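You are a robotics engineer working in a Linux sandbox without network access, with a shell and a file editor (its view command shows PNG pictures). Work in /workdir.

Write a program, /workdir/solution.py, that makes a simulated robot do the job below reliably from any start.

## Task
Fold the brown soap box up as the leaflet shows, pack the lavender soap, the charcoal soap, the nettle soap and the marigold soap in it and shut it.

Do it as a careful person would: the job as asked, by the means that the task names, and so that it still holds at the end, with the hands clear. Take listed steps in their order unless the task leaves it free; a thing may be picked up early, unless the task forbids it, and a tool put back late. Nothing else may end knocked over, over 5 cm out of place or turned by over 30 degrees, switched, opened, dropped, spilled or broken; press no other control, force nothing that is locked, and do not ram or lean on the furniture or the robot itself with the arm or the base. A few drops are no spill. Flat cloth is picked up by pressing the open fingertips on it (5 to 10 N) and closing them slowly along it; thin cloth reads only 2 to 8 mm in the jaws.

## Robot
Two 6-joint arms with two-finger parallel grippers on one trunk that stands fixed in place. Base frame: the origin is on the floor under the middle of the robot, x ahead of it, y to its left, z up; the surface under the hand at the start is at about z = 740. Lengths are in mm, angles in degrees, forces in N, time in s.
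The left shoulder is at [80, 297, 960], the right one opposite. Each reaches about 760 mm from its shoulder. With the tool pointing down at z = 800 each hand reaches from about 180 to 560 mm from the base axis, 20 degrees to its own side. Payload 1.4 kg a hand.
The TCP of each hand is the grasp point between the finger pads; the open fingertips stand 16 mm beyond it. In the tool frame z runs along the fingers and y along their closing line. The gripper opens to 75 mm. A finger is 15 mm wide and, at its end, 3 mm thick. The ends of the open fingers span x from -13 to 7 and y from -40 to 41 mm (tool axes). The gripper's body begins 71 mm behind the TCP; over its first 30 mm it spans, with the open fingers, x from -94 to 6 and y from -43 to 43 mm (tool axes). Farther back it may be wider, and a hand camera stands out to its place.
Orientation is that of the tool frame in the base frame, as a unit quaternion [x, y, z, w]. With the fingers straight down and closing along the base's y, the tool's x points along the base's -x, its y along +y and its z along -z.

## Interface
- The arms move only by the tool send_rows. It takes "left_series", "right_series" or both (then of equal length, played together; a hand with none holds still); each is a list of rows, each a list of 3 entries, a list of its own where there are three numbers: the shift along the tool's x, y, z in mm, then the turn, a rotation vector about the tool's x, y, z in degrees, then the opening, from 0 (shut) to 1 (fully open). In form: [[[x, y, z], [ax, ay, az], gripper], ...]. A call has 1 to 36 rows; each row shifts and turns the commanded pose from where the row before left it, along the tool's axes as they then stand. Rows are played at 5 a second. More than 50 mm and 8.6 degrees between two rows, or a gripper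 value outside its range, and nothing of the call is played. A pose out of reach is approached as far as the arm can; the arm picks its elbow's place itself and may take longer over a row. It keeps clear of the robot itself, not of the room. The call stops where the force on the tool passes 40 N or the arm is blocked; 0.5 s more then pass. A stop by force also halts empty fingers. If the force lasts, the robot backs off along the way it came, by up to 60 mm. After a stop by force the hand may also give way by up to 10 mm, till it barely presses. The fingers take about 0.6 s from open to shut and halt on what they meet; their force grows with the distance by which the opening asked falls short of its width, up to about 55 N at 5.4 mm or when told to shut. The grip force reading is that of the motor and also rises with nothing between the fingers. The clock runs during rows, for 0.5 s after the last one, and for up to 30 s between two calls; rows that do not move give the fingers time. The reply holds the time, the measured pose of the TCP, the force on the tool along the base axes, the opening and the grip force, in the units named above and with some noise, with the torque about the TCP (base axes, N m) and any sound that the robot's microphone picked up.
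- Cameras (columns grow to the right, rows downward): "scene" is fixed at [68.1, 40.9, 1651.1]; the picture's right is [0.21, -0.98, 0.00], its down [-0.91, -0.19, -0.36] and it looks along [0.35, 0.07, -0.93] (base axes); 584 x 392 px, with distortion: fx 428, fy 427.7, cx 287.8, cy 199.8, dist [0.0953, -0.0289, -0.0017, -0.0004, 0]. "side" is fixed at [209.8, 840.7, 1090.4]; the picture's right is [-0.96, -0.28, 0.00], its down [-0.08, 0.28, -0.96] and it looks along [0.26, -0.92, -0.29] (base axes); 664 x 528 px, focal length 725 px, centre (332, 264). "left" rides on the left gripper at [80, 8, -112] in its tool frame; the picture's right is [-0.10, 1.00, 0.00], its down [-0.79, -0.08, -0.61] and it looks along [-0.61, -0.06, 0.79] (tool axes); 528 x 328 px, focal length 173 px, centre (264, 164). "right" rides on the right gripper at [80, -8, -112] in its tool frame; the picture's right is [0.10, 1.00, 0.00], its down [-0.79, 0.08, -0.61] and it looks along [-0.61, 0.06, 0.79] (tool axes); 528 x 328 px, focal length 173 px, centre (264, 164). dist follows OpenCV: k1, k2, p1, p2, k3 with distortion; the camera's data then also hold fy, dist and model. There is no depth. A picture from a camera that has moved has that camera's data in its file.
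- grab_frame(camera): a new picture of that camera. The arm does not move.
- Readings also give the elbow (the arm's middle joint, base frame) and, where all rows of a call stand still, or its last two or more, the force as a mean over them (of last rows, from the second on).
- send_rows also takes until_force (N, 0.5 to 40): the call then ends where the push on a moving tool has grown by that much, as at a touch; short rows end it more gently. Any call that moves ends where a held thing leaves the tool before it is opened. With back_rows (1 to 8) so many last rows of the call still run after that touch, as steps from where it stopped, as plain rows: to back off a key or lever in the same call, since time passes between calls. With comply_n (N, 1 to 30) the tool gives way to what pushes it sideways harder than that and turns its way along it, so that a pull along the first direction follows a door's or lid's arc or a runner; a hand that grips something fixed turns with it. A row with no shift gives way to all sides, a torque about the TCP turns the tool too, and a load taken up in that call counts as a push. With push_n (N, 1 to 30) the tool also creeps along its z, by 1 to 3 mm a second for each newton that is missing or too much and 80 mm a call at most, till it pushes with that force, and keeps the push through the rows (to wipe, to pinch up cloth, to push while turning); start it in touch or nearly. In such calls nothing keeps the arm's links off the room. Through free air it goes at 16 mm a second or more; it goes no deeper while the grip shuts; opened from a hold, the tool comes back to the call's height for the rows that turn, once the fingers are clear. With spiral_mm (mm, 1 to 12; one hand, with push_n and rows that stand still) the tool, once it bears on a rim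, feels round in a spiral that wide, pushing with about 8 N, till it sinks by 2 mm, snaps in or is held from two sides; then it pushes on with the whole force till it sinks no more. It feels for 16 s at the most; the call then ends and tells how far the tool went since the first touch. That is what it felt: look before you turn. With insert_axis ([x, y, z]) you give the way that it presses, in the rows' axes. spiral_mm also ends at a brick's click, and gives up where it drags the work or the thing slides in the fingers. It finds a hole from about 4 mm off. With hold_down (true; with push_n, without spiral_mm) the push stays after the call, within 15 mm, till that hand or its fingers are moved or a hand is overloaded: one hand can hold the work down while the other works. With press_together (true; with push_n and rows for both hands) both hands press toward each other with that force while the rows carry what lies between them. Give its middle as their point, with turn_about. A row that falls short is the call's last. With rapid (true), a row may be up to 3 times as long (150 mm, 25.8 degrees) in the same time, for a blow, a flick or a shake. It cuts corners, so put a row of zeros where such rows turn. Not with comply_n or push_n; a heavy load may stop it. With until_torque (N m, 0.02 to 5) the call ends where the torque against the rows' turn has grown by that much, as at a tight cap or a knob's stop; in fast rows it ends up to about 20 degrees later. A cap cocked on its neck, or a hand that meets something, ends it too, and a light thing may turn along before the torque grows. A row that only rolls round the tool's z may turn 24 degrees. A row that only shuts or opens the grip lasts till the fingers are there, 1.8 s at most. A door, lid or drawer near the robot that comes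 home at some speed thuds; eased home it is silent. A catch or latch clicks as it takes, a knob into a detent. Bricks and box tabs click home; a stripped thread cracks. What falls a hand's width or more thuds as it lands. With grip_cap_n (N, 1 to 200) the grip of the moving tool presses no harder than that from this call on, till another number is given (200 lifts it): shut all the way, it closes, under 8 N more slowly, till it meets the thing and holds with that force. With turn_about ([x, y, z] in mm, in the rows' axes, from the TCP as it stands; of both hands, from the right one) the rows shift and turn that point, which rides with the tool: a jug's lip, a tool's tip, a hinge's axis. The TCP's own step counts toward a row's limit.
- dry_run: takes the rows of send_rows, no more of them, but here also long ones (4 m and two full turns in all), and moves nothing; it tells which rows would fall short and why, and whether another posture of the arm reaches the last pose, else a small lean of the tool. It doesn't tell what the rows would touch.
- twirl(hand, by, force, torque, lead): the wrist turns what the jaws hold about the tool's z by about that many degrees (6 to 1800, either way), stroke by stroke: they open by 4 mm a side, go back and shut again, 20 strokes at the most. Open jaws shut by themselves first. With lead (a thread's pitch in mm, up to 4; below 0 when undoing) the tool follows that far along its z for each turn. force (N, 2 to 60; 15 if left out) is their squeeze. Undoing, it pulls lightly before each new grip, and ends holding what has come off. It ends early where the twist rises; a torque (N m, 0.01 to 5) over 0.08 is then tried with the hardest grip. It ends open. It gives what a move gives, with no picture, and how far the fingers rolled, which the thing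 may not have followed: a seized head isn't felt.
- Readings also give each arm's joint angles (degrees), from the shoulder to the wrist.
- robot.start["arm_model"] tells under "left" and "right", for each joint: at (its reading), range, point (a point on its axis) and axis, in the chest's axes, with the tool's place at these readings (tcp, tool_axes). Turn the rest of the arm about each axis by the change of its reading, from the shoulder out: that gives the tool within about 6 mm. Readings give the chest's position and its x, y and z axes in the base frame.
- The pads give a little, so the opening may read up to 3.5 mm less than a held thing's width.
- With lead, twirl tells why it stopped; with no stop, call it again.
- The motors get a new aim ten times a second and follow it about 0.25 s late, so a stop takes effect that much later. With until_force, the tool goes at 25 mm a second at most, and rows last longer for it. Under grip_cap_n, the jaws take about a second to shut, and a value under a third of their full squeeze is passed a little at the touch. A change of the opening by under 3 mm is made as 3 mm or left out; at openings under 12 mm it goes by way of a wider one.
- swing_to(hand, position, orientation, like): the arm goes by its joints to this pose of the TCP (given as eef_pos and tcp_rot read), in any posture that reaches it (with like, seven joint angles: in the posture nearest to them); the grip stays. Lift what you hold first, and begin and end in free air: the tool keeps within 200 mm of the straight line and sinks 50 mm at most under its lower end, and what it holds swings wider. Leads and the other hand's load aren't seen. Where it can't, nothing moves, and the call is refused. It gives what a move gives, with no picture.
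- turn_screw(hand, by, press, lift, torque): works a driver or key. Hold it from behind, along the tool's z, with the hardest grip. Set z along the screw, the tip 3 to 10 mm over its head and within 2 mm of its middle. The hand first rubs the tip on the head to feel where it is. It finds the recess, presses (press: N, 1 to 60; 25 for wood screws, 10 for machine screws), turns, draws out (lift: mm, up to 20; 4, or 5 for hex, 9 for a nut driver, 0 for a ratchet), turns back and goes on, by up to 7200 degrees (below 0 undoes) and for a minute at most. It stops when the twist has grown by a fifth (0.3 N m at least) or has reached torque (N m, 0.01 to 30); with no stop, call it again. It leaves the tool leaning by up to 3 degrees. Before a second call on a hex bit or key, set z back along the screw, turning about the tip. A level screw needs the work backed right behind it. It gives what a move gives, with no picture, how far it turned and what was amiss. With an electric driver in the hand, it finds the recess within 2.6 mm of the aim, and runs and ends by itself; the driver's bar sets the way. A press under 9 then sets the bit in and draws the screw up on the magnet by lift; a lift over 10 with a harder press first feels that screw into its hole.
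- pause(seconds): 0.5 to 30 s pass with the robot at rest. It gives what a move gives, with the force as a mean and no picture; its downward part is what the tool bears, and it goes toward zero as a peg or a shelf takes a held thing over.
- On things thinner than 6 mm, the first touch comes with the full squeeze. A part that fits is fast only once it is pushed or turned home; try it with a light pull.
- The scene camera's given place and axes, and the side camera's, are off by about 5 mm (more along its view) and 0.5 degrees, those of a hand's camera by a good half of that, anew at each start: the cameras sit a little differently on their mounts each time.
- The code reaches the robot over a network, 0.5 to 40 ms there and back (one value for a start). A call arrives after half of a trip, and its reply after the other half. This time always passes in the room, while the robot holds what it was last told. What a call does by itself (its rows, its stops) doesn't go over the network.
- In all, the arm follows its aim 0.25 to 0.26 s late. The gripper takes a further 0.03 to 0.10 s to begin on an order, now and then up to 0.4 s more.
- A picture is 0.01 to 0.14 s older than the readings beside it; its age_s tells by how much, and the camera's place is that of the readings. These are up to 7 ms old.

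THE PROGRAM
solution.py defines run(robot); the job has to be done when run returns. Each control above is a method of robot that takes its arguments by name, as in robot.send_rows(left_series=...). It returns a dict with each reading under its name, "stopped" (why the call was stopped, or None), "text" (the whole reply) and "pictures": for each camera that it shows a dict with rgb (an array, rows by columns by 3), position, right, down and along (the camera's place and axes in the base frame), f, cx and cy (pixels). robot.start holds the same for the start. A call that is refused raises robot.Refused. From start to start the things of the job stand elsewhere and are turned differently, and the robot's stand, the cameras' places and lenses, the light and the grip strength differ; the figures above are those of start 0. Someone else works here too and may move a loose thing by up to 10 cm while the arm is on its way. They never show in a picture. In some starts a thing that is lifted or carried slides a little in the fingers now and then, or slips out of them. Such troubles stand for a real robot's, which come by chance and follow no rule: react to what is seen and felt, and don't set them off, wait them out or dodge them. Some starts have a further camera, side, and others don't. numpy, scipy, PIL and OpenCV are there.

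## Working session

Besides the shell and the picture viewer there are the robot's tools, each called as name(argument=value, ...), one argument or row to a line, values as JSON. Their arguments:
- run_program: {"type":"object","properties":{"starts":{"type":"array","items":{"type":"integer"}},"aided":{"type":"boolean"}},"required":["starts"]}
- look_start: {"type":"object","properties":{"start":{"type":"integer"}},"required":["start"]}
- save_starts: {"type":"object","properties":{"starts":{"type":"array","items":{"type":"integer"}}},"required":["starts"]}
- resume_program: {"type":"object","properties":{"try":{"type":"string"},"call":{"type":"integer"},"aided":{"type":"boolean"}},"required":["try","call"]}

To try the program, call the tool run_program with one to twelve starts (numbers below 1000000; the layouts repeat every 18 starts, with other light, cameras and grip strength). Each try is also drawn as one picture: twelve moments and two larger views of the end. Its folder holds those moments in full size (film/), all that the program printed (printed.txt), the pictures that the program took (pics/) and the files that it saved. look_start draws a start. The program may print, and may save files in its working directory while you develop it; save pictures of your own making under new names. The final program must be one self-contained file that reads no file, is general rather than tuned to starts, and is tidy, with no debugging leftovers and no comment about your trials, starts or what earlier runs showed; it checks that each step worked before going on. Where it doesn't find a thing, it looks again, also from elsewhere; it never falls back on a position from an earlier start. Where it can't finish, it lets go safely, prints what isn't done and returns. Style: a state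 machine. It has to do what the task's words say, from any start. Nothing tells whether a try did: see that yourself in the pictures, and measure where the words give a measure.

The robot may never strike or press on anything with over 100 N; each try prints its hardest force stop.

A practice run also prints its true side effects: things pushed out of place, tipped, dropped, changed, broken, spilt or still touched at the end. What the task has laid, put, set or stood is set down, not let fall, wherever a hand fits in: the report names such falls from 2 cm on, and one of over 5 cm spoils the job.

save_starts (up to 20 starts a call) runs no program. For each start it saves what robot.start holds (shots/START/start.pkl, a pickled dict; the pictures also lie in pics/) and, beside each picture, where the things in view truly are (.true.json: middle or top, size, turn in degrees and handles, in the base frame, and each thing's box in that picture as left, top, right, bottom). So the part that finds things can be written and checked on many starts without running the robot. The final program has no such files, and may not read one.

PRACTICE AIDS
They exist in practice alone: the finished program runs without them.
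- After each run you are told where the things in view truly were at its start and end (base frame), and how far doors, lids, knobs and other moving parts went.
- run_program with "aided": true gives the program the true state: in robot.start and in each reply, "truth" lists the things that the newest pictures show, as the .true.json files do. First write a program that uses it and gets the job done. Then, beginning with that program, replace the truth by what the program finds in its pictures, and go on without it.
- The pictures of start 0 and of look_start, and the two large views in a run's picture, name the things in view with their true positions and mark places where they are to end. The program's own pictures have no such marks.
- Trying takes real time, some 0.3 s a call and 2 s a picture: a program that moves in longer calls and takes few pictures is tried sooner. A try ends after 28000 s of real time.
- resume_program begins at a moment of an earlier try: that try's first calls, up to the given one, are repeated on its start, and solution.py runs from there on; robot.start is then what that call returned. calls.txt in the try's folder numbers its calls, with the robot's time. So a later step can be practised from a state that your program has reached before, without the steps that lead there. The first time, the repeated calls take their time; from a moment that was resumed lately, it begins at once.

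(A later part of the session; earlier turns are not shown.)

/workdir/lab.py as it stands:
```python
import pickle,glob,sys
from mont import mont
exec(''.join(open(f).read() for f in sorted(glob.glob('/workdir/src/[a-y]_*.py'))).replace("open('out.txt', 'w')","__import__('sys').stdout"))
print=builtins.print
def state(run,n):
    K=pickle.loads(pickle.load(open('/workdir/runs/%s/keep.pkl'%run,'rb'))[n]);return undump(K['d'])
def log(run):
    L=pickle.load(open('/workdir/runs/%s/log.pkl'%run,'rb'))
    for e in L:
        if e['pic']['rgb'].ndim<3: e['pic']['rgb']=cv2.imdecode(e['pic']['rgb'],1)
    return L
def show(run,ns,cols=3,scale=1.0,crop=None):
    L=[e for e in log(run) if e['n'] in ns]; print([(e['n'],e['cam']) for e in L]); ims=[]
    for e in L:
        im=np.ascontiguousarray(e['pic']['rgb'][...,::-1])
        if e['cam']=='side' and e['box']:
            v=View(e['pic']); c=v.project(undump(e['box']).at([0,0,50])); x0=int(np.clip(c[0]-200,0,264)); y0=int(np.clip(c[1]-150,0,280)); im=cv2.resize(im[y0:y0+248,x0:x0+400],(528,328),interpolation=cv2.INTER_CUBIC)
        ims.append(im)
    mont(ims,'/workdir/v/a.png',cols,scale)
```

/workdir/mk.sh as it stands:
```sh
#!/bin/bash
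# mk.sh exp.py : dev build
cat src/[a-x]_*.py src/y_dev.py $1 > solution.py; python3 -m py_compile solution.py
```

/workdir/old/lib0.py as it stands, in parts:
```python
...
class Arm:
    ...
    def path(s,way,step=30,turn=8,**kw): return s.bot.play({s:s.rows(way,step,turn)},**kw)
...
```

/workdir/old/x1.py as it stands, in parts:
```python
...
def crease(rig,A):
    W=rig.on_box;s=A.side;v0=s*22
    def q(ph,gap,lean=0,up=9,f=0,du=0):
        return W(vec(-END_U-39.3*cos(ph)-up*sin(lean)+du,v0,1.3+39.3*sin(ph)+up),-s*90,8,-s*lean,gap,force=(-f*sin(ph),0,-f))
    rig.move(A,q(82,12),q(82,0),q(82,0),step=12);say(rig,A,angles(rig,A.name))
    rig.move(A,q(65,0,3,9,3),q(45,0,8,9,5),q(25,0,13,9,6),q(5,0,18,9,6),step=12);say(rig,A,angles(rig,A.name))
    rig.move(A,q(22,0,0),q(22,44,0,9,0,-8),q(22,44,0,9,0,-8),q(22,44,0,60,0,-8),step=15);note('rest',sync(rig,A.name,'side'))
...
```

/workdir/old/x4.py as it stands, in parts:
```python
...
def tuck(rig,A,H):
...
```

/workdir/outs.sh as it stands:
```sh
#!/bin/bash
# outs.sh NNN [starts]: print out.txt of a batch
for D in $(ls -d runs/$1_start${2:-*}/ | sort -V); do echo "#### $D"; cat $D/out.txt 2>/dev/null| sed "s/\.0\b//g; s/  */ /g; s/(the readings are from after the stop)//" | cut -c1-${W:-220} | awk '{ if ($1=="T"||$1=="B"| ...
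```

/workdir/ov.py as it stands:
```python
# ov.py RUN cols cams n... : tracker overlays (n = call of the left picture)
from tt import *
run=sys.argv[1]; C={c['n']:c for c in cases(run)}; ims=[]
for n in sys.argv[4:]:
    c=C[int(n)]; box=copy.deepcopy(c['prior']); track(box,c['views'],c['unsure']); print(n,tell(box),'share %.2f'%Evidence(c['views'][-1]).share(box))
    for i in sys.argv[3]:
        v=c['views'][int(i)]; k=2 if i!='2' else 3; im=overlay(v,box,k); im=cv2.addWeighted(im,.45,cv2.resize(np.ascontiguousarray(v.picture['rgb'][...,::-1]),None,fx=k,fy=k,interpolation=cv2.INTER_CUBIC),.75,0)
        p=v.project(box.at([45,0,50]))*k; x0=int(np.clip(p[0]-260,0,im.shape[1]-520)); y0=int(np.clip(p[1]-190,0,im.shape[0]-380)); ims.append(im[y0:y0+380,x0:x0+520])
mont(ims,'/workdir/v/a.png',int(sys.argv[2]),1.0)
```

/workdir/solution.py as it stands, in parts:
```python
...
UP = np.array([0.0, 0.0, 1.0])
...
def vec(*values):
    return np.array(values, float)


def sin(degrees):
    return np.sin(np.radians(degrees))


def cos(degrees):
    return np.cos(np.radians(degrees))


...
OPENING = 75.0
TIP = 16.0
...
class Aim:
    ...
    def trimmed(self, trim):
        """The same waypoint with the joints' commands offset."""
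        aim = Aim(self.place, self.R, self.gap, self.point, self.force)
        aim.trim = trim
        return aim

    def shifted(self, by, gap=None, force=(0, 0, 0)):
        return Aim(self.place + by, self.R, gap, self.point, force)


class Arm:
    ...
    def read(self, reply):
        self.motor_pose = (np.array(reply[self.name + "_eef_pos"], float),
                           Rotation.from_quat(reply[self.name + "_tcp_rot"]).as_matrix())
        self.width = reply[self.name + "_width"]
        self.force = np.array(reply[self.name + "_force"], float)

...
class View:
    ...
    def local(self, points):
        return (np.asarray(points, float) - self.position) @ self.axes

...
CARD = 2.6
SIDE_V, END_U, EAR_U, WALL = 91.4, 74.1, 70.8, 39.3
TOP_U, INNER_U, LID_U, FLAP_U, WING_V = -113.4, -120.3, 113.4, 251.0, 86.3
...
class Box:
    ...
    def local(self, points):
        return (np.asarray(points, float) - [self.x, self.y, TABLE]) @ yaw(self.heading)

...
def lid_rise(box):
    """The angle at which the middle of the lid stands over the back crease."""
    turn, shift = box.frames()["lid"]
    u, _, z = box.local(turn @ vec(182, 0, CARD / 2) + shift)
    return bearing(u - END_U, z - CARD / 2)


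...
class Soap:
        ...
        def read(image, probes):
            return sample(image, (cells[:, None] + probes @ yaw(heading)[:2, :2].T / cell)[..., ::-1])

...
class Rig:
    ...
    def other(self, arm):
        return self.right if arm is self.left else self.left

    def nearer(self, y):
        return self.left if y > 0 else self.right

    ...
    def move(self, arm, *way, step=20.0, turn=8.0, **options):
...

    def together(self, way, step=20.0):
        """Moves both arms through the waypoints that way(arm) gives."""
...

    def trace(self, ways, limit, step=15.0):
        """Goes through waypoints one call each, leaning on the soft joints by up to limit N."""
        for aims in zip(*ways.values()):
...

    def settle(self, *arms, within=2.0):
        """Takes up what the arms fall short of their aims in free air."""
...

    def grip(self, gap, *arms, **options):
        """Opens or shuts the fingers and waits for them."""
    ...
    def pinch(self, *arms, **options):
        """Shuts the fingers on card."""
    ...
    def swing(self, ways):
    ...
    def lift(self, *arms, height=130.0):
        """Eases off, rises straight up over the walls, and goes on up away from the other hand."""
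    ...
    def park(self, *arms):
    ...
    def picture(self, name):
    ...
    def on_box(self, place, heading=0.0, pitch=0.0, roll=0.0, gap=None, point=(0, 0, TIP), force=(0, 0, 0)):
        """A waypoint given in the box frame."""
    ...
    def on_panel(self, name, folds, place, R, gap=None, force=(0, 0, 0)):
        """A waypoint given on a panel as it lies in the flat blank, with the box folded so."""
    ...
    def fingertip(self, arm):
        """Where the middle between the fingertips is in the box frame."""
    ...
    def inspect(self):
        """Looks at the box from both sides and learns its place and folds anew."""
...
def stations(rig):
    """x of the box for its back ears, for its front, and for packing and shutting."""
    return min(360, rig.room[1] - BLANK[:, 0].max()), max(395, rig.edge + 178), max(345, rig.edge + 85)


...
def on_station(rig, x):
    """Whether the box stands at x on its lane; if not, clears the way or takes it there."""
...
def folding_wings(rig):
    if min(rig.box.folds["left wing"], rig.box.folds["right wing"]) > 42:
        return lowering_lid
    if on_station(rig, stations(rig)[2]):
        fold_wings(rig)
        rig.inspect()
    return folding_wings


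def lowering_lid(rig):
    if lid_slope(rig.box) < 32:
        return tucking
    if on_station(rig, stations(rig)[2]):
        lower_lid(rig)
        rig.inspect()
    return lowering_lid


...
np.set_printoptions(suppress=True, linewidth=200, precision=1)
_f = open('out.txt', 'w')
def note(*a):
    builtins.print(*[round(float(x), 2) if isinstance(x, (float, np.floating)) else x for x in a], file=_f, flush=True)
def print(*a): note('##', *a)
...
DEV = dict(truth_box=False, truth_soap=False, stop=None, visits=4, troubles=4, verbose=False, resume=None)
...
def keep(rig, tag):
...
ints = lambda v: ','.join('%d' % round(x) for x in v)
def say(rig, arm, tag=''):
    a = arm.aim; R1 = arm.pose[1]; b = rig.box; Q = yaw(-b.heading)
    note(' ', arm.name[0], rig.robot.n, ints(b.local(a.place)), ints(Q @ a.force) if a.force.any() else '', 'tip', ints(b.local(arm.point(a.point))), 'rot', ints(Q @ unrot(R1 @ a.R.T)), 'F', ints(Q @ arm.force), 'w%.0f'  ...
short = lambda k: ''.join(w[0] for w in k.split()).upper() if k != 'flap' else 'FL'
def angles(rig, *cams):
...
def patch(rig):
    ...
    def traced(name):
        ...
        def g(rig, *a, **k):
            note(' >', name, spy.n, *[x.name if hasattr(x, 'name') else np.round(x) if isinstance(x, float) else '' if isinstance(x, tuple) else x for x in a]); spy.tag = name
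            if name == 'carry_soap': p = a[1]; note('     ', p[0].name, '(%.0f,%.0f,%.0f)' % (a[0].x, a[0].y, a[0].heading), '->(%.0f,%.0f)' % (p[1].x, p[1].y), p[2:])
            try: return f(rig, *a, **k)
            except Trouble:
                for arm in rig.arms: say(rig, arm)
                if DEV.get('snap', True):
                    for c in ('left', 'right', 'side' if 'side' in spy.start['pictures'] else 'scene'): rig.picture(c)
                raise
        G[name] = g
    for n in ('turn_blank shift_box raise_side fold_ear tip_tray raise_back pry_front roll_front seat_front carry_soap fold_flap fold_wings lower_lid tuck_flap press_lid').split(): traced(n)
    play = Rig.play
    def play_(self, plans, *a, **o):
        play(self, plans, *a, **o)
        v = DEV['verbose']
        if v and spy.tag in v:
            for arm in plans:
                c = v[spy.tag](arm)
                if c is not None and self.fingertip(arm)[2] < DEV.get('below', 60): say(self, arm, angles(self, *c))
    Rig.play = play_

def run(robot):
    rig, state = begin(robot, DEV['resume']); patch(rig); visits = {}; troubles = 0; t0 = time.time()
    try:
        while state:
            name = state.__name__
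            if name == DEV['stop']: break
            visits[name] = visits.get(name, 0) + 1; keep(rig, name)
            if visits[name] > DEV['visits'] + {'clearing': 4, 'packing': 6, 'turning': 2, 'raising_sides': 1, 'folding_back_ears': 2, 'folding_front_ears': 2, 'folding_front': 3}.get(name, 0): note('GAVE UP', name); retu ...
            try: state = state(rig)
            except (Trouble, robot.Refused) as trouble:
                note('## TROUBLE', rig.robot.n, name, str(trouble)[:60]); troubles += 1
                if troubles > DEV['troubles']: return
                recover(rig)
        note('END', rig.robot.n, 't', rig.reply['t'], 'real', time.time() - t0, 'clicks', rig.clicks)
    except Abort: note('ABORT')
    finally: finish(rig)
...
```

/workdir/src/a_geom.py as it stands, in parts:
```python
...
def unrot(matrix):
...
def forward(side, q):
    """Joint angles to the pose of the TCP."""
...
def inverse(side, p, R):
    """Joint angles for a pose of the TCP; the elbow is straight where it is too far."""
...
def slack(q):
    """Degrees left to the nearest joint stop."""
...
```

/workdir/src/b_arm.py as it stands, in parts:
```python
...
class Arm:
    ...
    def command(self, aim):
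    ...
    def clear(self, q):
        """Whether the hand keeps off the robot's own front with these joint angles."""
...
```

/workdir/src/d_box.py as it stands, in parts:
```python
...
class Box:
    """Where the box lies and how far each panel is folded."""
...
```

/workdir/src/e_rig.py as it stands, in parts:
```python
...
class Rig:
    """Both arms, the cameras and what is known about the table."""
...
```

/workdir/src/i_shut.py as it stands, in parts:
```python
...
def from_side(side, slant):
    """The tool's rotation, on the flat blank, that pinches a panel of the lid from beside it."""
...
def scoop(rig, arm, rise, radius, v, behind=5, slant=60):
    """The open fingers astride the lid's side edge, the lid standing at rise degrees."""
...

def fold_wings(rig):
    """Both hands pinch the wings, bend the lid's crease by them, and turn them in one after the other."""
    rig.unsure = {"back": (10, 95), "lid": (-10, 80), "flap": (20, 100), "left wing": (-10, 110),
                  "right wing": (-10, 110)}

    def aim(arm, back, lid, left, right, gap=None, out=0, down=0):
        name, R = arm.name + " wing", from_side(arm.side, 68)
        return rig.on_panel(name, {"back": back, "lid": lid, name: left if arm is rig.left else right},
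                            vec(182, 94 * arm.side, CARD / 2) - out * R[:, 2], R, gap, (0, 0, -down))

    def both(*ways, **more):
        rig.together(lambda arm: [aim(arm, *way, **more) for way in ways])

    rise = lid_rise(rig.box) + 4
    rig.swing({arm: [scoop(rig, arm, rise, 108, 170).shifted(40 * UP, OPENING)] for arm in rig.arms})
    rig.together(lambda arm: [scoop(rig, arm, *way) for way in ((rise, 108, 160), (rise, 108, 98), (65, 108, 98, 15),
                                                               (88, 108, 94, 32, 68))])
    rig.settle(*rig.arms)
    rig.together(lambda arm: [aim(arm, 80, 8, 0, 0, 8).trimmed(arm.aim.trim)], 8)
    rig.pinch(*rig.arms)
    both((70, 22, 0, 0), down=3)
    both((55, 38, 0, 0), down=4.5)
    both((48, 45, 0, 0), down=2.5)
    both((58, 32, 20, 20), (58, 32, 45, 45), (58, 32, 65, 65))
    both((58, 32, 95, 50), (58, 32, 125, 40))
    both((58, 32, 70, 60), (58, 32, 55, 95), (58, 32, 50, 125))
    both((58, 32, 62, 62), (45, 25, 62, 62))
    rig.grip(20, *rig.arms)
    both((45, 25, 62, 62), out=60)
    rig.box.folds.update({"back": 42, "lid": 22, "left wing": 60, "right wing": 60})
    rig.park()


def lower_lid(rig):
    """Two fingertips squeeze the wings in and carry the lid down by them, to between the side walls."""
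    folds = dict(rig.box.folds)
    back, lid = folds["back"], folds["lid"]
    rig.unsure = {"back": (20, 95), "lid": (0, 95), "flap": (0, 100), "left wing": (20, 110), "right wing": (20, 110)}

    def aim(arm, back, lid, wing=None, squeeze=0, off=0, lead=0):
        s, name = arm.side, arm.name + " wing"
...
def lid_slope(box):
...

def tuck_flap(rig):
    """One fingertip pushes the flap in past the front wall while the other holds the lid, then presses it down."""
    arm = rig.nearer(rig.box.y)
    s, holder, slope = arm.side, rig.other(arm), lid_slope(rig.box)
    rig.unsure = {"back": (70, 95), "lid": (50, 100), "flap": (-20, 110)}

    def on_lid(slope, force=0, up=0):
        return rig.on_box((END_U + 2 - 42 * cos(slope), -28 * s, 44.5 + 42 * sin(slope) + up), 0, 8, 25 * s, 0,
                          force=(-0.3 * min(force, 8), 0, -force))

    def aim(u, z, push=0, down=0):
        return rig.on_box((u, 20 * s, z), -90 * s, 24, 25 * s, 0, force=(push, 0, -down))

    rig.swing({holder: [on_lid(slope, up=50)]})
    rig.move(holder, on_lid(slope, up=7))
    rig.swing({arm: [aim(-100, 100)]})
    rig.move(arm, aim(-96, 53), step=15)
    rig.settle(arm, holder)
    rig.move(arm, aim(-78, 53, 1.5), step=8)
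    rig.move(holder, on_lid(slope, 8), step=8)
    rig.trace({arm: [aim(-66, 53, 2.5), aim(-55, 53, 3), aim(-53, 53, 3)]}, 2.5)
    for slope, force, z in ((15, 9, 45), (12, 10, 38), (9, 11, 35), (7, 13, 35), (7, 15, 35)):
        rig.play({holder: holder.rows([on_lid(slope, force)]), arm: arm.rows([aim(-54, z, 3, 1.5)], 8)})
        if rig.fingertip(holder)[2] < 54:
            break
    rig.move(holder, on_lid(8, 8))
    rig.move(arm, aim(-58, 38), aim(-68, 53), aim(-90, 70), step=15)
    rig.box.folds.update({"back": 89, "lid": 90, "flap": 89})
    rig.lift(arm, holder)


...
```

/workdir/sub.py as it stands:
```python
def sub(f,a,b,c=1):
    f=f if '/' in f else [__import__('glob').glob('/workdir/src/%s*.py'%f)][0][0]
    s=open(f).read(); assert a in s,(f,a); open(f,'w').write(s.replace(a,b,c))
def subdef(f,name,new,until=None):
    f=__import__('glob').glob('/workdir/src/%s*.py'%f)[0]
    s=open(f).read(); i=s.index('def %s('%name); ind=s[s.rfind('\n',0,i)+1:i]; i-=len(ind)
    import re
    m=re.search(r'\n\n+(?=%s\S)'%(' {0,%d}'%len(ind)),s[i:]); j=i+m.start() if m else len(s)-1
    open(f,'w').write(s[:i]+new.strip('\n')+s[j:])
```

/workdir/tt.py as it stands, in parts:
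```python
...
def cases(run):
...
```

```bash
cd /workdir; cp src/i_shut.py old/i_shut_073.py; cat > /tmp/ed.py <<'E'
import sys; sys.path.insert(0,'/workdir')
from sub import *
subdef('i_','fold_wings','''
def fold_wings(rig):
    """Both hands stand the lid up, pinch the wings and turn them in one after the other."""
    rig.unsure = {"back": (10, 95), "lid": (-10, 60), "flap": (20, 100), "left wing": (-10, 110),
                  "right wing": (-10, 110)}
    lid = max(8, rig.box.folds["lid"])

    def aim(arm, left, right, gap=None, stand=88, out=0, down=0):
        name, R = arm.name + " wing", from_side(arm.side, 68)
        return rig.on_panel(name, {"back": stand - lid, "lid": lid, name: left if arm is rig.left else right},
                            vec(182, 96 * arm.side, CARD / 2) - out * R[:, 2], R, gap, (0, 0, -down))

    def both(*ways, **more):
        rig.together(lambda arm: [aim(arm, *way, **more) for way in ways])

    rise = lid_rise(rig.box) + 4
    rig.swing({arm: [scoop(rig, arm, rise, 108, 170).shifted(40 * UP, OPENING)] for arm in rig.arms})
    rig.together(lambda arm: [scoop(rig, arm, *way) for way in ((rise, 108, 160), (rise, 108, 98), (65, 108, 98, 15),
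                                                               (88, 108, 96, 32, 68))])
    rig.settle(*rig.arms)
    rig.together(lambda arm: [aim(arm, 0, 0, 8).trimmed(arm.aim.trim)], 8)
    rig.pinch(*rig.arms)
    both((20, 20), (45, 45), (65, 65), down=1.5)
    both((95, 50), (125, 40), down=1.5)
    both((70, 60), (55, 95), (50, 125), down=1.5)
    both((62, 62), (62, 62, 0, 62))
    rig.grip(20, *rig.arms)
    both((62, 62, 20, 62, 60))
    rig.box.folds.update({"back": 41, "left wing": 60, "right wing": 60})
    rig.park()


def crease_flap(rig):
    """A fingertip stands the lid up by the flap and lays that against it; pinching both, the hand bends the lid over."""
    arm = rig.nearer(rig.box.y)
    s, R = arm.side, from_side(arm.side, 25)
    back, lid, flap = (rig.box.folds[name] for name in ("back", "lid", "flap"))
    rig.unsure = {"back": (10, 95), "lid": (-10, 70), "flap": (-10, 115)}

    def on_flap(back, flap, down=0):
        place = rig.on_panel("flap", {"back": back, "flap": flap}, vec(FLAP_U + 20, 28 * s, 0), R).place
        return rig.on_box(rig.box.local(place), -90 * s, 25, 0, 32, (0, -17 * s, TIP), (0, 0, -down))

    def astride(back, lid, depth, gap, off=0, down=0):
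        """The far pad so far off the lid's outside, the fingertips so deep under the flap's crease."""
        return rig.on_panel("lid", {"back": back, "lid": lid}, vec(FLAP_U - depth, 28 * s, max(gap, 6) / 2 - off), R, gap,
                            (0, 0, -down))

    upright = 86 - lid
    rig.swing({arm: [on_flap(back - 9, flap).shifted(70 * UP, 32)]})
    rig.move(arm, on_flap(back - 9, flap))
    rig.settle(arm)
    rig.move(arm, *[on_flap(angle, flap) for angle in np.linspace(back + 5, upright, 4)], step=15)
    rig.trace({arm: [on_flap(upright, 75, 1.5), on_flap(upright, 100, 4), on_flap(upright, 125, 5),
                     astride(upright, lid, 22, 24, 6, 4), astride(upright, lid, 34, 17, 1, 2)]}, 3)
    rig.move(arm, astride(upright, lid, 34, 0))
    rig.pinch(arm)
    if lid < 15:
        for back, lid, down in ((70, 22, 6), (55, 38, 9), (48, 45, 5)):
            rig.move(arm, astride(back, lid, 34, 0, down=down))
    rig.move(arm, astride(48, 27, 34, 0))
    rig.move(arm, astride(46, 26, 34, 18), astride(44, 25, 15, 34, 2), astride(42, 24, -10, 50, 4),
             astride(42, 24, -50, 50, 6), step=12)
    rig.box.folds.update({"back": 42, "lid": 24, "flap": 88})
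    rig.park(arm)
''')
subdef('i_','tuck_flap','''
def tuck_flap(rig):
    """One fingertip holds the flap in past the front wall while the other presses the lid down."""
    arm = rig.nearer(rig.box.y)
    s, holder, slope = arm.side, rig.other(arm), lid_slope(rig.box)
    rig.unsure = {"back": (70, 95), "lid": (50, 100), "flap": (-20, 110)}

    def on_lid(slope, force=0, up=0):
        return rig.on_box((END_U + 1 - 52 * cos(slope), -28 * s, 42.5 + 52 * sin(slope) + up), 0, 8, 25 * s, 0,
                          force=(-0.2 * force, 0, -force))

    def aim(u, z, push=0):
        return rig.on_box((u, 20 * s, z), -90 * s, 24, 25 * s, 0, force=(push, 0, 0))

    rig.swing({holder: [on_lid(slope, up=50)]})
    rig.move(holder, on_lid(slope, up=7))
    rig.swing({arm: [aim(-84, 100)]})
    rig.move(arm, aim(-84, 52), step=15)
    rig.settle(arm, holder, within=1.5)
    rig.trace({arm: [aim(-70, 51, 0.5), aim(-60, 51, 1.2)]}, 2)
    for slope, force in ((17, 3), (14, 5), (11, 7), (9, 9), (7, 11), (7, 13)):
        rig.move(holder, on_lid(slope, force), step=8)
        if rig.fingertip(holder)[2] < 51:
            break
    rig.move(holder, on_lid(7, 4))
    rig.move(arm, aim(-72, 54), aim(-84, 75), step=15)
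    rig.box.folds.update({"back": 89, "lid": 84, "flap": 92})
    rig.lift(arm, holder)
''')
sub('j_','''        return lowering_lid
    if on_station(rig, stations(rig)[2]):
        fold_wings(rig)
        rig.inspect()
    return folding_wings
''','''        return creasing_flap
    if on_station(rig, stations(rig)[2]):
        fold_wings(rig)
        rig.inspect()
    return folding_wings


def creasing_flap(rig):
    if rig.box.folds["flap"] > 72:
        return lowering_lid
    if rig.box.folds["flap"] <= 42:
        return folding_flap
    crease_flap(rig)
    rig.inspect()
    return creasing_flap
''')
sub('j_','''        return tucking
    if on_station(rig, stations(rig)[2]):''','''        return tucking
    if on_station(rig, stations(rig)[2] + 18):''')
sub('f_','max(345, rig.edge + 85)','max(350, rig.edge + 85)')
sub('y_',"fold_wings lower_lid","fold_wings crease_flap lower_lid")
sub('y_',"""_f = open('out.txt', 'w')
def note(*a):
    builtins.print(*[round(float(x), 2) if isinstance(x, (float, np.floating)) else x for x in a], file=_f, flush=True)""",
"""_f = open('out.txt', 'w'); _v = open('verb.txt', 'w')
def note(*a, only=False):
    for f in (_v,) if only else (_f, _v): builtins.print(*[round(float(x), 2) if isinstance(x, (float, np.floating)) else x for x in a], file=f, flush=True)""")
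sub('y_',"def say(rig, arm, tag=''):","def say(rig, arm, tag='', only=False):")
sub('y_',"'w%.0f' % arm.width, tag)","'w%.1f' % arm.width, tag, only=only)")
sub('y_',"""        v = DEV['verbose']
        if v and spy.tag in v:
            for arm in plans:
                c = v[spy.tag](arm)
                if c is not None and self.fingertip(arm)[2] < DEV.get('below', 60): say(self, arm, angles(self, *c))
""","""        v = DEV['verbose'] or {}
        for arm in plans:
            if not spy.tag or not self.box: continue
            c = v[spy.tag](arm, len(plans)) if spy.tag in v else ()
            say(self, arm, angles(self, *c) if c else '', only=True)
""")
sub('y_',"""            try: return f(rig, *a, **k)
""","""            try: f(rig, *a, **k); spy.tag = ''
""")
sub('y_',"""                    for c in ('left', 'right', 'side' if 'side' in spy.start['pictures'] else 'scene'): rig.picture(c)
                raise""","""                    for c in ('left', 'right', 'side' if 'side' in spy.start['pictures'] else 'scene'): rig.picture(c)
                spy.tag = ''; raise""")
sub('y_',"            if name == DEV['stop']: break\n            visits[name] = visits.get(name, 0) + 1; keep(rig, name)","            visits[name] = visits.get(name, 0) + 1; keep(rig, name)\n            if name == DEV['stop']: break")
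E
python3 /tmp/ed.py; cat > vb.sh <<'E'
#!/bin/bash
# vb.sh RUN from to : verbose log between two calls
awk -v a=$2 -v b=$3 '{ n=0; if ($1=="l"||$1=="r"||$1=="!") n=$2; else if ($1==">") n=$3; if (n) cur=n; if (cur>=a && cur<=b) print }' runs/$1/verb.txt | sed "s/\.0\b//g; s/  */ /g; s/ rot [-0-9]*,[-0-9]*,[-0-9]*/${R:+&}/; s/ \[\]//" | cut -c1-${W:-200}
E
chmod +x vb.sh
cat > e.py <<'E'
CAM = lambda arm, n: (('side',) if 'side' in ROBOT.start['pictures'] else ('scene',)) if n == 1 or arm.name == 'left' else ()
DEV.update(troubles=1, resume=[('073_start17',547),('073_start14',588)], verbose=dict.fromkeys(('crease_flap','lower_lid','tuck_flap','press_lid'), CAM), visits=3)
_run = run
def run(robot):
    global ROBOT; ROBOT = robot; _run(robot)
E
./mk.sh e.py; python3 -c "import ast;ast.parse(open('solution.py').read())"; rm -f out.txt verb.txt; ls runs/073_start17/pics | head -5; ls runs/073_start14/pics | head -5; sed -n '545,550p' runs/073_start17/calls.txt | cut -c1-150
```

```text
000_left.json
000_left.png
000_right.json
000_right.png
000_scene.json
000_left.json
000_left.png
000_right.json
000_right.png
000_scene.json
545 825.4 s grab_frame
546 828.2 s send_rows
547 828.2 s grab_frame
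548 835.1 s send_rows
549 838.3 s send_rows
550 839.3 s send_rows
```

```bash
cd /workdir; ls runs/073_start*/pics/000_side.png; cat > e.py <<'E'
CAM = lambda arm, n: ('scene',) if n == 1 or arm.name == 'left' else ()
DEV.update(troubles=1, resume=[('073_start17',547),('073_start14',588)], verbose=dict.fromkeys(('crease_flap','lower_lid','tuck_flap','press_lid'), CAM), visits=3)
E
./mk.sh e.py
```

```text
runs/073_start0/pics/000_side.png
runs/073_start10/pics/000_side.png
runs/073_start14/pics/000_side.png
runs/073_start17/pics/000_side.png
runs/073_start3/pics/000_side.png
runs/073_start9/pics/000_side.png
```

```bash
cd /workdir; sed -i "s/('scene',) if/('side',) if/" e.py; ./mk.sh e.py
```

```text
(no output)
```

resume_program(
  try="073_start17",
  call=547,
  aided=true,
)

```text
start 17: the program ran to its end; ended at 939 s after 66 calls; force stops 0; side effects: none; picture: runs/077_start17/film.png
truly, at the start (base frame, mm): brown soap box middle [475.0, -24.0, 741.0], turned -86.0 degrees; lavender soap middle [366.0, 171.0, 752.0], turned 121.0 degrees; brown soap box inside top [477.0, -24.0, 743.0], turned -86.0 degrees; charcoal soap middle [590.0, 177.0, 752.0], turned 156.0 degrees; nettle soap middle [520.0, -225.0, 752.0], turned 0.0 degrees; marigold soap middle [517.0, -344.0, 752.0], turned 93.0 degrees; brown soap box left front ear middle [373.0, 80.0, 741.0], turned to 0.0 degrees (shut 90.0, open 0.0); brown soap box inner wall middle [337.0, -34.0, 741.0], turned to 0.0 degrees (shut 90.0, open 0.0); brown soap box wall top middle [359.0, -32.0, 741.0], turned to 0.0 degrees (shut 90.0, open 0.0); brown soap box front wall middle [382.0, -31.0, 741.0], turned to -0.0 degrees (shut 90.0, open 0.0); brown soap box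 right front ear middle [388.0, -142.0, 741.0], turned to 0.0 degrees (shut 90.0, open 0.0); brown soap box left side middle [467.0, 87.0, 741.0], turned to 0.0 degrees (shut 90.0, open 0.0); brown soap box right side middle [483.0, -135.0, 741.0], turned to 0.0 degrees (shut 90.0, open 0.0); brown soap box left back ear middle [560.0, 93.0, 741.0], turned to 0.0 degrees (shut 90.0, open 0.0); brown soap box back wall middle [569.0, -18.0, 741.0], turned to -0.0 degrees (shut 90.0, open 0.0); brown soap box right back ear middle [576.0, -128.0, 741.0], turned to 0.0 degrees (shut 90.0, open 0.0)
truly, at the end (base frame, mm): brown soap box middle [358.0, -24.0, 741.0], turned -91.0 degrees; lavender soap middle [367.0, 24.0, 755.0], turned 90.0 degrees; brown soap box inside top [359.0, -24.0, 743.0], turned -91.0 degrees; charcoal soap middle [318.0, 12.0, 755.0], turned 89.0 degrees; nettle soap middle [379.0, -69.0, 755.0], turned 90.0 degrees; marigold soap middle [319.0, -71.0, 755.0], turned -90.0 degrees; gift crate middle [458.0, 400.0, 756.0], turned -90.0 degrees; brown soap box right side middle [356.0, -116.0, 761.0], turned to 88.7 degrees (shut 90.0, open 0.0); brown soap box right front ear middle [286.0, -90.0, 761.0], turned to 89.5 degrees (shut 90.0, open 0.0); brown soap box right lid wing middle [484.0, -121.0, 835.0], turned to 56.2 degrees (shut 90.0, open 0.0); brown soap box left side middle [359.0, 68.0, 761.0], turned to 90.4 degrees (shut 90.0, open 0.0); brown soap box right back ear middle [427.0, -94.0, 761.0], turned to 89.5 degrees (shut 90.0, open 0.0); brown soap box left front ear middle [288.0, 45.0, 761.0], turned to 89.5 degrees (shut 90.0, open 0.0); brown soap box left lid wing middle [487.0, 68.0, 835.0], turned to 61.1 degrees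 (shut 90.0, open 0.0); brown soap box wall top middle [286.0, -23.0, 781.0], turned to 87.9 degrees (shut 90.0, open 0.0); brown soap box inner wall middle [290.0, -23.0, 762.0], turned to 91.0 degrees (shut 90.0, open 0.0)
truly, parts that move: brown soap box left front ear turns from 90 (shut) to 0 (open) degrees: 0 at the start, -60.2 to 156.6 on the way, 89.5 at the end; brown soap box inner wall turns from 90 (shut) to 0 (open) degrees: 0 at the start, -0.1 to 120.3 on the way, 91 at the end; brown soap box wall top turns from 90 (shut) to 0 (open) degrees: 0 at the start, 0 to 98.6 on the way, 87.9 at the end; brown soap box front wall turns from 90 (shut) to 0 (open) degrees: -0 at the start, -0 to 91.1 on the way, 89.2 at the end; brown soap box right front ear turns from 90 (shut) to 0 (open) degrees: 0 at the start, -63.5 to 160.3 on the way, 89.5 at the end; brown soap box left side turns from 90 (shut) to 0 (open) degrees: 0 at the start, 0 to 156.4 on the way, 90.4 at the end; brown soap box right side turns from 90 (shut) to 0 (open) degrees: 0 at the start, 0 to 157.3 on the way, 88.7 at the end; brown soap box left back ear turns from 90 (shut) to 0 (open) degrees: 0 at the start, -60.2 to 172 on the way, 89.4 at the end
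```

```bash
cd /workdir; ./outs.sh 077; ./vb.sh 077_start17 547 620
```

```text
#### runs/077_start17/

resume ('073_start17', 547) 0.49
 > fold_wings 547
 ! 553 ['stopped in row 5 (right hand): the held thing left the tool; ']
 ! 557 ['stopped in row 7 (left hand): the held thing left the tool; '] T 514,17,-61 F=89 T=88 I=91 B=38 L=9 FL=60 LS=90 LFE=90 LBE=90 LW=58 RS=90 RFE=90 RBE=90 RW=9 T 514,17,-61 
 > shift_box 575 350 T 358,-11,-3 LW=52 
 > fold_wings 593 T 362,-22,-1 B=53 LW=61 RW=56 ERR LW-27 RW-18
GAVE UP folding_wings
 > fold_wings 547
 l 548 148,170,114 tip 148,170,118 F -7,-1,0 w75 
 r 548 148,-170,114 tip 148,-171,114 F -7,2,0 w75 
 l 549 46,96,108 tip 58,108,102 F 7,7,0 w75 
 r 549 46,-96,108 tip 54,-107,99 F 1,-4,0 w75 
 l 550 46,96,108 tip 39,86,112 F 1,0,-1 w75 
 r 550 46,-96,108 tip 38,-87,110 F 2,0,1 w75 
 l 551 46,96,108 tip 42,93,110 F 1,-2,-1 w75 
 r 551 46,-96,108 tip 44,-93,110 F -6,4,1 w75 
 l 552 46,96,108 tip 44,96,109 F -1,-1,0 w75 
 r 552 46,-96,108 tip 47,-95,110 F -4,0,1 w75 
 ! 553 ['stopped in row 5 (right hand): the held thing left the tool; ']
 l 554 83,96,109 tip 80,97,108 F -1,-1,0 w8.5 
 r 554 83,-96,109 tip 82,-98,116 F -1,1,0 w9 
 l 554 83,96,109 tip 80,97,108 F -1,-1,0 w8.5 
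 r 554 83,-96,109 tip 82,-98,116 F -1,1,0 w9 
 l 556 75,90,109 0,0,-2 tip 91,111,112 F 10,2,0 w1.8 
 r 556 75,-90,109 0,0,-2 tip 59,-55,120 F -6,-2,7 w8.2 
 ! 557 ['stopped in row 7 (left hand): the held thing left the tool; ']
 l 558 75,81,109 0,0,-2 tip 71,82,101 F -2,7,1 w0 
 r 558 77,-94,109 0,0,-2 tip 71,-81,118 F -1,2,2 w2.4 
 l 558 75,81,109 0,0,-2 tip 71,82,101 F -2,7,1 w0 
 r 558 77,-94,109 0,0,-2 tip 71,-81,118 F -1,2,2 w2.4 
 l 559 76,93,109 0,0,-2 tip 67,96,95 F 1,0,-1 w0 
 r 559 75,-81,109 0,0,-2 tip 90,-74,119 F -1,-5,2 w2.4 
 l 560 122,91,98 tip 121,90,99 F -2,2,1 w0 
 r 560 122,-91,98 tip 168,-88,151 F -5,-2,4 w2.2 
 l 562 89,117,141 tip 90,115,140 F 2,-2,-1 w20 
 r 562 89,-117,141 tip 94,-122,139 F 3,1,0 w20.3 
 l 563 -64,347,175 tip -62,345,173 F -4,-1,-3 w75 
 r 563 -64,-313,175 tip -67,-312,173 F 0,1,-1 w75 
 T 514,17,-61 F=89 T=88 I=91 B=38 L=9 FL=60 LS=90 LFE=90 LBE=90 LW=58 RS=90 RFE=90 RBE=90 RW=9 
 T 514,17,-61 
 > shift_box 575 350
 r 576 0,-91,75 tip 8,-88,72 F 1,-8,0 w40 
 r 577 0,-91,16 tip 8,-87,27 F -1,-4,5 w39.8 
 r 578 0,-91,16 tip 6,-87,27 F 2,2,10 w39.8 
 r 579 0,-91,16 tip 5,-87,27 F 3,-7,11 w39.8 
 r 580 0,-91,16 tip 5,-87,26 F 3,-9,10 w39.8 
 r 582 0,-91,16 tip 6,-83,28 F 2,2,2 w1.9 
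 r 583 0,-91,16 tip 6,-84,27 F 6,4,10 w1.9 
 r 584 0,-91,16 tip 6,-83,27 F 1,2,10 w1.9 
 r 585 0,-91,16 tip 7,-85,27 F 0,2,7 w1.9 
 r 587 0,-126,130 tip 0,-127,126 F 4,2,-2 w25.9 
 T 358,-11,-3 LW=52 
 > fold_wings 593
 l 594 142,170,119 tip 141,171,120 F -10,-3,1 w75 
 r 594 142,-170,119 tip 142,-179,121 F -10,2,1 w75 
 l 595 46,96,108 tip 49,98,105 F 3,0,-3 w75 
 r 595 46,-96,108 tip 52,-101,104 F 5,-1,-1 w75 
 l 596 46,96,108 tip 44,96,107 F 3,1,0 w75 
 r 596 46,-96,108 tip 47,-99,106 F 3,-1,0 w75 
 l 597 46,96,108 tip 45,96,109 F 0,0,0 w75 
 r 597 46,-96,108 tip 48,-97,109 F 6,-3,-2 w75 
 r 598 46,-96,108 tip 48,-97,108 F 2,-1,0 w75 
 l 599 85,96,108 tip 80,96,112 F -3,-1,1 w8.3 
 r 599 85,-96,108 tip 80,-95,108 F -3,0,0 w8.2 
 l 601 76,90,109 0,0,-2 tip 81,99,107 F 3,2,0 w1.9 
 r 601 76,-90,109 0,0,-2 tip 67,-79,105 F -4,-2,1 w7 
 l 602 77,81,109 0,0,-2 tip 76,76,111 F 0,4,2 w2.2 
 r 602 78,-94,109 0,0,-2 tip 69,-86,106 F -2,2,6 w4.2 
 l 603 77,93,109 0,0,-2 tip 88,112,106 F 2,1,0 w2.1 
 r 603 77,-81,109 0,0,-2 tip 68,-71,102 F -7,-6,3 w2.1 
 l 604 123,91,97 tip 125,93,102 F -3,2,2 w2.1 
 r 604 123,-91,97 tip 138,-95,104 F -7,0,-4 w2.1 
 l 606 90,117,140 tip 91,116,139 F 2,-1,0 w20.2 
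 r 606 90,-117,140 tip 95,-119,139 F 3,3,-1 w20.2 
 l 607 -81,339,175 tip -79,337,174 F 5,1,0 w75 
 r 607 -56,-320,175 tip -59,-319,176 F 1,1,0 w75 
 T 362,-22,-1 B=53 LW=61 RW=56 ERR LW-27 RW-18
GAVE UP folding_wings
```

```bash
cd /workdir
cat > e.py <<'E'
def run(robot):
    rig = Rig(robot); rig.park()
    def series(arm, qs):
        p0, R0 = arm.sent; out = []
        for q in qs:
            p, R = forward(arm.side, q); out.append([(R0.T @ (p - p0)).tolist(), unrot(R0.T @ R).tolist(), 0.0]); p0, R0 = p, R
        return out
    for arm, y in ((rig.left, 0), (rig.left, -50), (rig.left, 50)):
      s, holder = arm.side, rig.other(arm)
      rig.box = Box(350, y, 0)
      for stand in (72, 85):
        for H in ((-24, -60, 0, 10, 33), (-24, -60, 0, 10, 42), (-24, -60, -20, 10, 40), (30, -60, 0, 30, 42), (-24, -60, 90, 45, 0), (-71, -50, 0, 3, 40)):
            h = holder.command(rig.on_box((H[0], H[1] * s, 27), H[2] * s, H[3], H[4] * s, 0, force=(0, 0, -20)))
            R = from_side(s, 68); angs = [0, 0, 0, 0, 30, 60, 80, 90, 100, 105, 110, 115, 120, 125, 130, 135]
            qs = [arm.command(rig.on_panel('left wing', {'back': stand - 6, 'lid': 6, 'left wing': a}, vec(182, 94 * s, 1.3), R)) for a in angs]
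            q0 = inverse(s, *arm.sent); qs[:4] = np.linspace(q0, qs[3], 5)[1:]
            h0 = inverse(-s, *holder.sent); hs = list(np.linspace(h0, h, 5)[1:]) + [h] * 12
            r = robot.dry_run(**{arm.name + '_series': series(arm, qs), holder.name + '_series': series(holder, hs)})
            note(y, stand, H, 'slack %.0f %.0f' % (min(slack(q) for q in qs), slack(h)), holder.clear(h), r['text'].replace('\n', ' ')[:170])
E
./mk.sh e.py
```

```text
(no output)
```

run_program(
  starts=[17],
  aided=true,
)

```text
start 17: the program ran to its end; ended at 3 s after 37 calls; force stops 0; side effects: none; picture: runs/078_start17/film.png
truly, at the start (base frame, mm): brown soap box middle [475.0, -24.0, 741.0], turned -86.0 degrees; lavender soap middle [366.0, 171.0, 752.0], turned 121.0 degrees; brown soap box inside top [477.0, -24.0, 743.0], turned -86.0 degrees; charcoal soap middle [590.0, 177.0, 752.0], turned 156.0 degrees; nettle soap middle [520.0, -225.0, 752.0], turned 0.0 degrees; marigold soap middle [517.0, -344.0, 752.0], turned 93.0 degrees; brown soap box left front ear middle [373.0, 80.0, 741.0], turned to 0.0 degrees (shut 90.0, open 0.0); brown soap box inner wall middle [337.0, -34.0, 741.0], turned to 0.0 degrees (shut 90.0, open 0.0); brown soap box wall top middle [359.0, -32.0, 741.0], turned to 0.0 degrees (shut 90.0, open 0.0); brown soap box front wall middle [382.0, -31.0, 741.0], turned to -0.0 degrees (shut 90.0, open 0.0); brown soap box right front ear middle [388.0, -142.0, 741.0], turned to 0.0 degrees (shut 90.0, open 0.0); brown soap box left side middle [467.0, 87.0, 741.0], turned to 0.0 degrees (shut 90.0, open 0.0); brown soap box right side middle [483.0, -135.0, 741.0], turned to 0.0 degrees (shut 90.0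, open 0.0); brown soap box left back ear middle [560.0, 93.0, 741.0], turned to 0.0 degrees (shut 90.0, open 0.0); brown soap box back wall middle [569.0, -18.0, 741.0], turned to -0.0 degrees (shut 90.0, open 0.0); brown soap box right back ear middle [576.0, -128.0, 741.0], turned to 0.0 degrees (shut 90.0, open 0.0)
truly, at the end (base frame, mm): brown soap box middle [475.0, -24.0, 741.0], turned -86.0 degrees; lavender soap middle [366.0, 171.0, 752.0], turned 121.0 degrees; brown soap box inside top [477.0, -24.0, 743.0], turned -86.0 degrees; charcoal soap middle [590.0, 177.0, 752.0], turned 156.0 degrees; nettle soap middle [520.0, -225.0, 752.0], turned 0.0 degrees; marigold soap middle [517.0, -344.0, 752.0], turned 93.0 degrees; gift crate middle [458.0, 400.0, 756.0], turned -90.0 degrees; brown soap box right front ear middle [388.0, -142.0, 741.0], turned to 0.0 degrees (shut 90.0, open 0.0); brown soap box left front ear middle [373.0, 80.0, 741.0], turned to 0.0 degrees (shut 90.0, open 0.0); brown soap box right side middle [483.0, -135.0, 741.0], turned to 0.0 degrees (shut 90.0, open 0.0); brown soap box inner wall middle [337.0, -34.0, 741.0], turned to 0.0 degrees (shut 90.0, open 0.0); brown soap box wall top middle [359.0, -32.0, 741.0], turned to 0.0 degrees (shut 90.0, open 0.0); brown soap box left side middle [467.0, 87.0, 741.0], turned to 0.0 degrees (shut 90.0, open 0.0); brown soap box front wall middle [382.0, -31.0, 741.0], turned to -0.0 degrees (shut 90.0, open 0.0); brown soap box right back ear middle [576.0, -128.0, 741.0], turned to 0.0 degrees (shut 90.0, open 0.0); brown soap box left back ear middle [560.0, 93.0, 741.0], turned to 0.0 degrees (shut 90.0, open 0.0)
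truly, parts that move: brown soap box left front ear turns from 90 (shut) to 0 (open) degrees: 0 at the start, 0 to 0 on the way, 0 at the end; brown soap box inner wall turns from 90 (shut) to 0 (open) degrees: 0 at the start, 0 to 0 on the way, 0 at the end; brown soap box wall top turns from 90 (shut) to 0 (open) degrees: 0 at the start, 0 to 0 on the way, 0 at the end; brown soap box front wall turns from 90 (shut) to 0 (open) degrees: -0 at the start, -0 to -0 on the way, -0 at the end; brown soap box right front ear turns from 90 (shut) to 0 (open) degrees: 0 at the start, 0 to 0 on the way, 0 at the end; brown soap box left side turns from 90 (shut) to 0 (open) degrees: 0 at the start, 0 to 0 on the way, 0 at the end; brown soap box right side turns from 90 (shut) to 0 (open) degrees: 0 at the start, 0 to 0 on the way, 0 at the end; brown soap box left back ear turns from 90 (shut) to 0 (open) degrees: 0 at the start, 0 to 0 on the way, 0 at the end
```

```bash
cd /workdir; cat runs/078_start17/out.txt | cut -c1-230; tail -3 runs/078_start17/printed.txt
```

```text
0 72 (-24, -60, 0, 10, 33) slack 16 41 True every row is in reach
0 72 (-24, -60, 0, 10, 42) slack 16 38 True every row is in reach
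0 72 (-24, -60, -20, 10, 40) slack 16 26 False right hand would fall short: row 4, 5, 6, 7, 8, 9, 10, 11, 12, 13, 14, 15, 16 (row 4: the arm would meet the robot's body; short by 52.0 mm and 6.0 degrees; no clear post
0 72 (30, -60, 0, 30, 42) slack 16 34 True every row is in reach
0 72 (-24, -60, 90, 45, 0) slack 16 36 True every row is in reach
0 72 (-71, -50, 0, 3, 40) slack 16 34 False right hand would fall short: row 4, 5, 6, 7, 8, 9, 10, 11, 12, 13, 14, 15, 16 (row 4: the arm would meet the robot's body; short by 35.0 mm and 3.0 degrees; no clear post
0 85 (-24, -60, 0, 10, 33) slack 17 41 True every row is in reach
0 85 (-24, -60, 0, 10, 42) slack 17 38 True every row is in reach
0 85 (-24, -60, -20, 10, 40) slack 17 26 False right hand would fall short: row 4, 5, 6, 7, 8, 9, 10, 11, 12, 13, 14, 15, 16 (row 4: the arm would meet the robot's body; short by 52.0 mm and 6.0 degrees; no clear post
0 85 (30, -60, 0, 30, 42) slack 17 34 True every row is in reach
0 85 (-24, -60, 90, 45, 0) slack 17 36 True every row is in reach
0 85 (-71, -50, 0, 3, 40) slack 17 34 False right hand would fall short: row 4, 5, 6, 7, 8, 9, 10, 11, 12, 13, 14, 15, 16 (row 4: the arm would meet the robot's body; short by 34.0 mm and 3.0 degrees; no clear post
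-50 72 (-24, -60, 0, 10, 33) slack 8 37 True every row is in reach
-50 72 (-24, -60, 0, 10, 42) slack 8 36 True every row is in reach
-50 72 (-24, -60, -20, 10, 40) slack 8 23 False right hand would fall short: row 4, 5, 6, 7, 8, 9, 10, 11, 12, 13, 14, 15, 16 (row 4: the arm would meet the robot's body; short by 45.0 mm and 6.0 degrees; no clear post
-50 72 (30, -60, 0, 30, 42) slack 8 32 True every row is in reach
-50 72 (-24, -60, 90, 45, 0) slack 8 34 True every row is in reach
-50 72 (-71, -50, 0, 3, 40) slack 8 31 False right hand would fall short: row 4, 5, 6, 7, 8, 9, 10, 11, 12, 13, 14, 15, 16 (row 4: the arm would meet the robot's body; short by 24.0 mm and 3.0 degrees; no clear post
-50 85 (-24, -60, 0, 10, 33) slack 7 37 True every row is in reach
-50 85 (-24, -60, 0, 10, 42) slack 7 36 True every row is in reach
-50 85 (-24, -60, -20, 10, 40) slack 7 23 False right hand would fall short: row 4, 5, 6, 7, 8, 9, 10, 11, 12, 13, 14, 15, 16 (row 4: the arm would meet the robot's body; short by 45.0 mm and 6.0 degrees; no clear post
-50 85 (30, -60, 0, 30, 42) slack 7 32 True every row is in reach
-50 85 (-24, -60, 90, 45, 0) slack 7 34 True every row is in reach
-50 85 (-71, -50, 0, 3, 40) slack 7 31 False right hand would fall short: row 4, 5, 6, 7, 8, 9, 10, 11, 12, 13, 14, 15, 16 (row 4: the arm would meet the robot's body; short by 24.0 mm and 3.0 degrees; no clear post
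50 72 (-24, -60, 0, 10, 33) slack 20 46 False every row is in reach
50 72 (-24, -60, 0, 10, 42) slack 20 42 False every row is in reach
50 72 (-24, -60, -20, 10, 40) slack 20 31 False right hand would fall short: row 4, 5, 6, 7, 8, 9, 10, 11, 12, 13, 14, 15, 16 (row 4: the arm would meet the robot's body; short by 57.0 mm and 4.0 degrees; no clear post
50 72 (30, -60, 0, 30, 42) slack 20 39 True every row is in reach
50 72 (-24, -60, 90, 45, 0) slack 20 41 True every row is in reach
50 72 (-71, -50, 0, 3, 40) slack 20 39 False right hand would fall short: row 4, 5, 6, 7, 8, 9, 10, 11, 12, 13, 14, 15, 16 (row 4: the arm would meet the robot's body; short by 43.0 mm and 3.0 degrees; no clear post
50 85 (-24, -60, 0, 10, 33) slack 20 46 False every row is in reach
50 85 (-24, -60, 0, 10, 42) slack 20 42 False every row is in reach
50 85 (-24, -60, -20, 10, 40) slack 20 31 False right hand would fall short: row 4, 5, 6, 7, 8, 9, 10, 11, 12, 13, 14, 15, 16 (row 4: the arm would meet the robot's body; short by 57.0 mm and 4.0 degrees; no clear post
50 85 (30, -60, 0, 30, 42) slack 20 39 True every row is in reach
50 85 (-24, -60, 90, 45, 0) slack 20 41 True every row is in reach
50 85 (-71, -50, 0, 3, 40) slack 20 39 False right hand would fall short: row 4, 5, 6, 7, 8, 9, 10, 11, 12, 13, 14, 15, 16 (row 4: the arm would meet the robot's body; short by 42.0 mm and 3.0 degrees; no clear post
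```

```bash
cd /workdir; export OMP_NUM_THREADS=1 OPENBLAS_NUM_THREADS=1; cat tt.py; python3 tt.py 077_start17; python3 - <<'E'
from tt import *
print([c['n'] for c in cases('077_start17')])
E
```

```text
from lab import *
import time
from multiprocessing import Pool
def cases(run):
    L=log(run); K=pickle.load(open('/workdir/runs/%s/keep.pkl'%run,'rb')); d=undump(pickle.loads(K[max(K)])['d']); off=d.get('off'); out=[]
    for i in range(len(L)-2):
        a,b,c=L[i:i+3]
        if (a['cam'],b['cam'],c['cam'])==('left','right','scene') and c['n']==b['n']+2 and a['box']:
            arms=undump(a['arms']); views=[View(e['pic'],arm.camera(e['pic'])) for e,arm in zip((a,b),arms)]+[View(c['pic'],c['scene'])]
            fresh={k for k in PANELS if c['when'].get(TNAME.get(k,k),-9)>=a['n']}
            out.append(dict(run=run,n=a['n'],tag=a['tag'],views=views,prior=undump(a['box']),unsure=a['unsure'],truth=tbox(c['T'],off,c['when']) if 'box' in c['T'] else None,fresh=fresh))
    return out
def one(c):
    box=copy.deepcopy(c['prior']); t0=time.time(); track(box,c['views'],c['unsure']); s=100*Evidence(c['views'][-1]).share(box); t=c['truth']
    return '%s %d %s %.0fs s%.0f '%(c['run'].replace('start',''),c['n'],c['tag'][:9],time.time()-t0,s)+('%.1f,%.1f,%.1f '%tuple(box.pose-t.pose)+' '.join('%s%s:%.0f%+.0f'%(short(k),'' if k in c['fresh'] else '?',v,box.folds[k]-v) for k,v in t.folds.items() if abs(box.folds[k]-v)>TH) if t else tell(box,c['prior']))
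def job(a):
    cv2.setNumThreads(1); return one(C[a])
TH=4
if __name__=='__main__':
    C=[]
    for a in sys.argv[1:]:
        r,*ns=a.split(':'); C+=[c for c in cases(r) if not ns or str(c['n']) in ns]
    with Pool(2) as p:
        for l in p.imap(job,range(len(C))): print(l)
077_17 566  8s s70 -2.0,-0.4,0.6 F:89+11 T:88+17 I:91-6 B?:38-7 L:9+8 FL:60+6 LFE:90-6 LW?:0+58 RFE:90-6 RW:9+7
077_17 572  3s s70 -1.5,-0.4,0.2 F:89+5 T:88+21 I:91-13 LFE:90-6 LW?:0+56 RFE:90-6
077_17 590  1s s67 -0.1,-1.4,0.6 F?:89+7 T:88+37 I:91-11 B?:19+18 LFE:90-6 LW:52+6 RFE:90-8
077_17 610  3s s60 -2.2,0.1,0.4 F?:89+9 T:88+37 I:91-14 B?:20+33 FL?:60-5 LW:61-27 RFE:90-8 RW:56-18
[566, 572, 590, 610]
```

```bash
cd /workdir; export OMP_NUM_THREADS=1 OPENBLAS_NUM_THREADS=1; sed -i 's/+0.75,0)/+0.75,0)/; s/box.at(\[45,0,50\])/box.at([85,0,60])/' ov.py; python3 ov.py 077_start17 3 012 610
```

```text
610 360,-22,-0 F=98 T=125 I=77 B=53 L=6 FL=55 LS=94 LFE=86 LBE=90 LW=34 RS=92 RFE=82 RBE=92 RW=38 share 0.60
```

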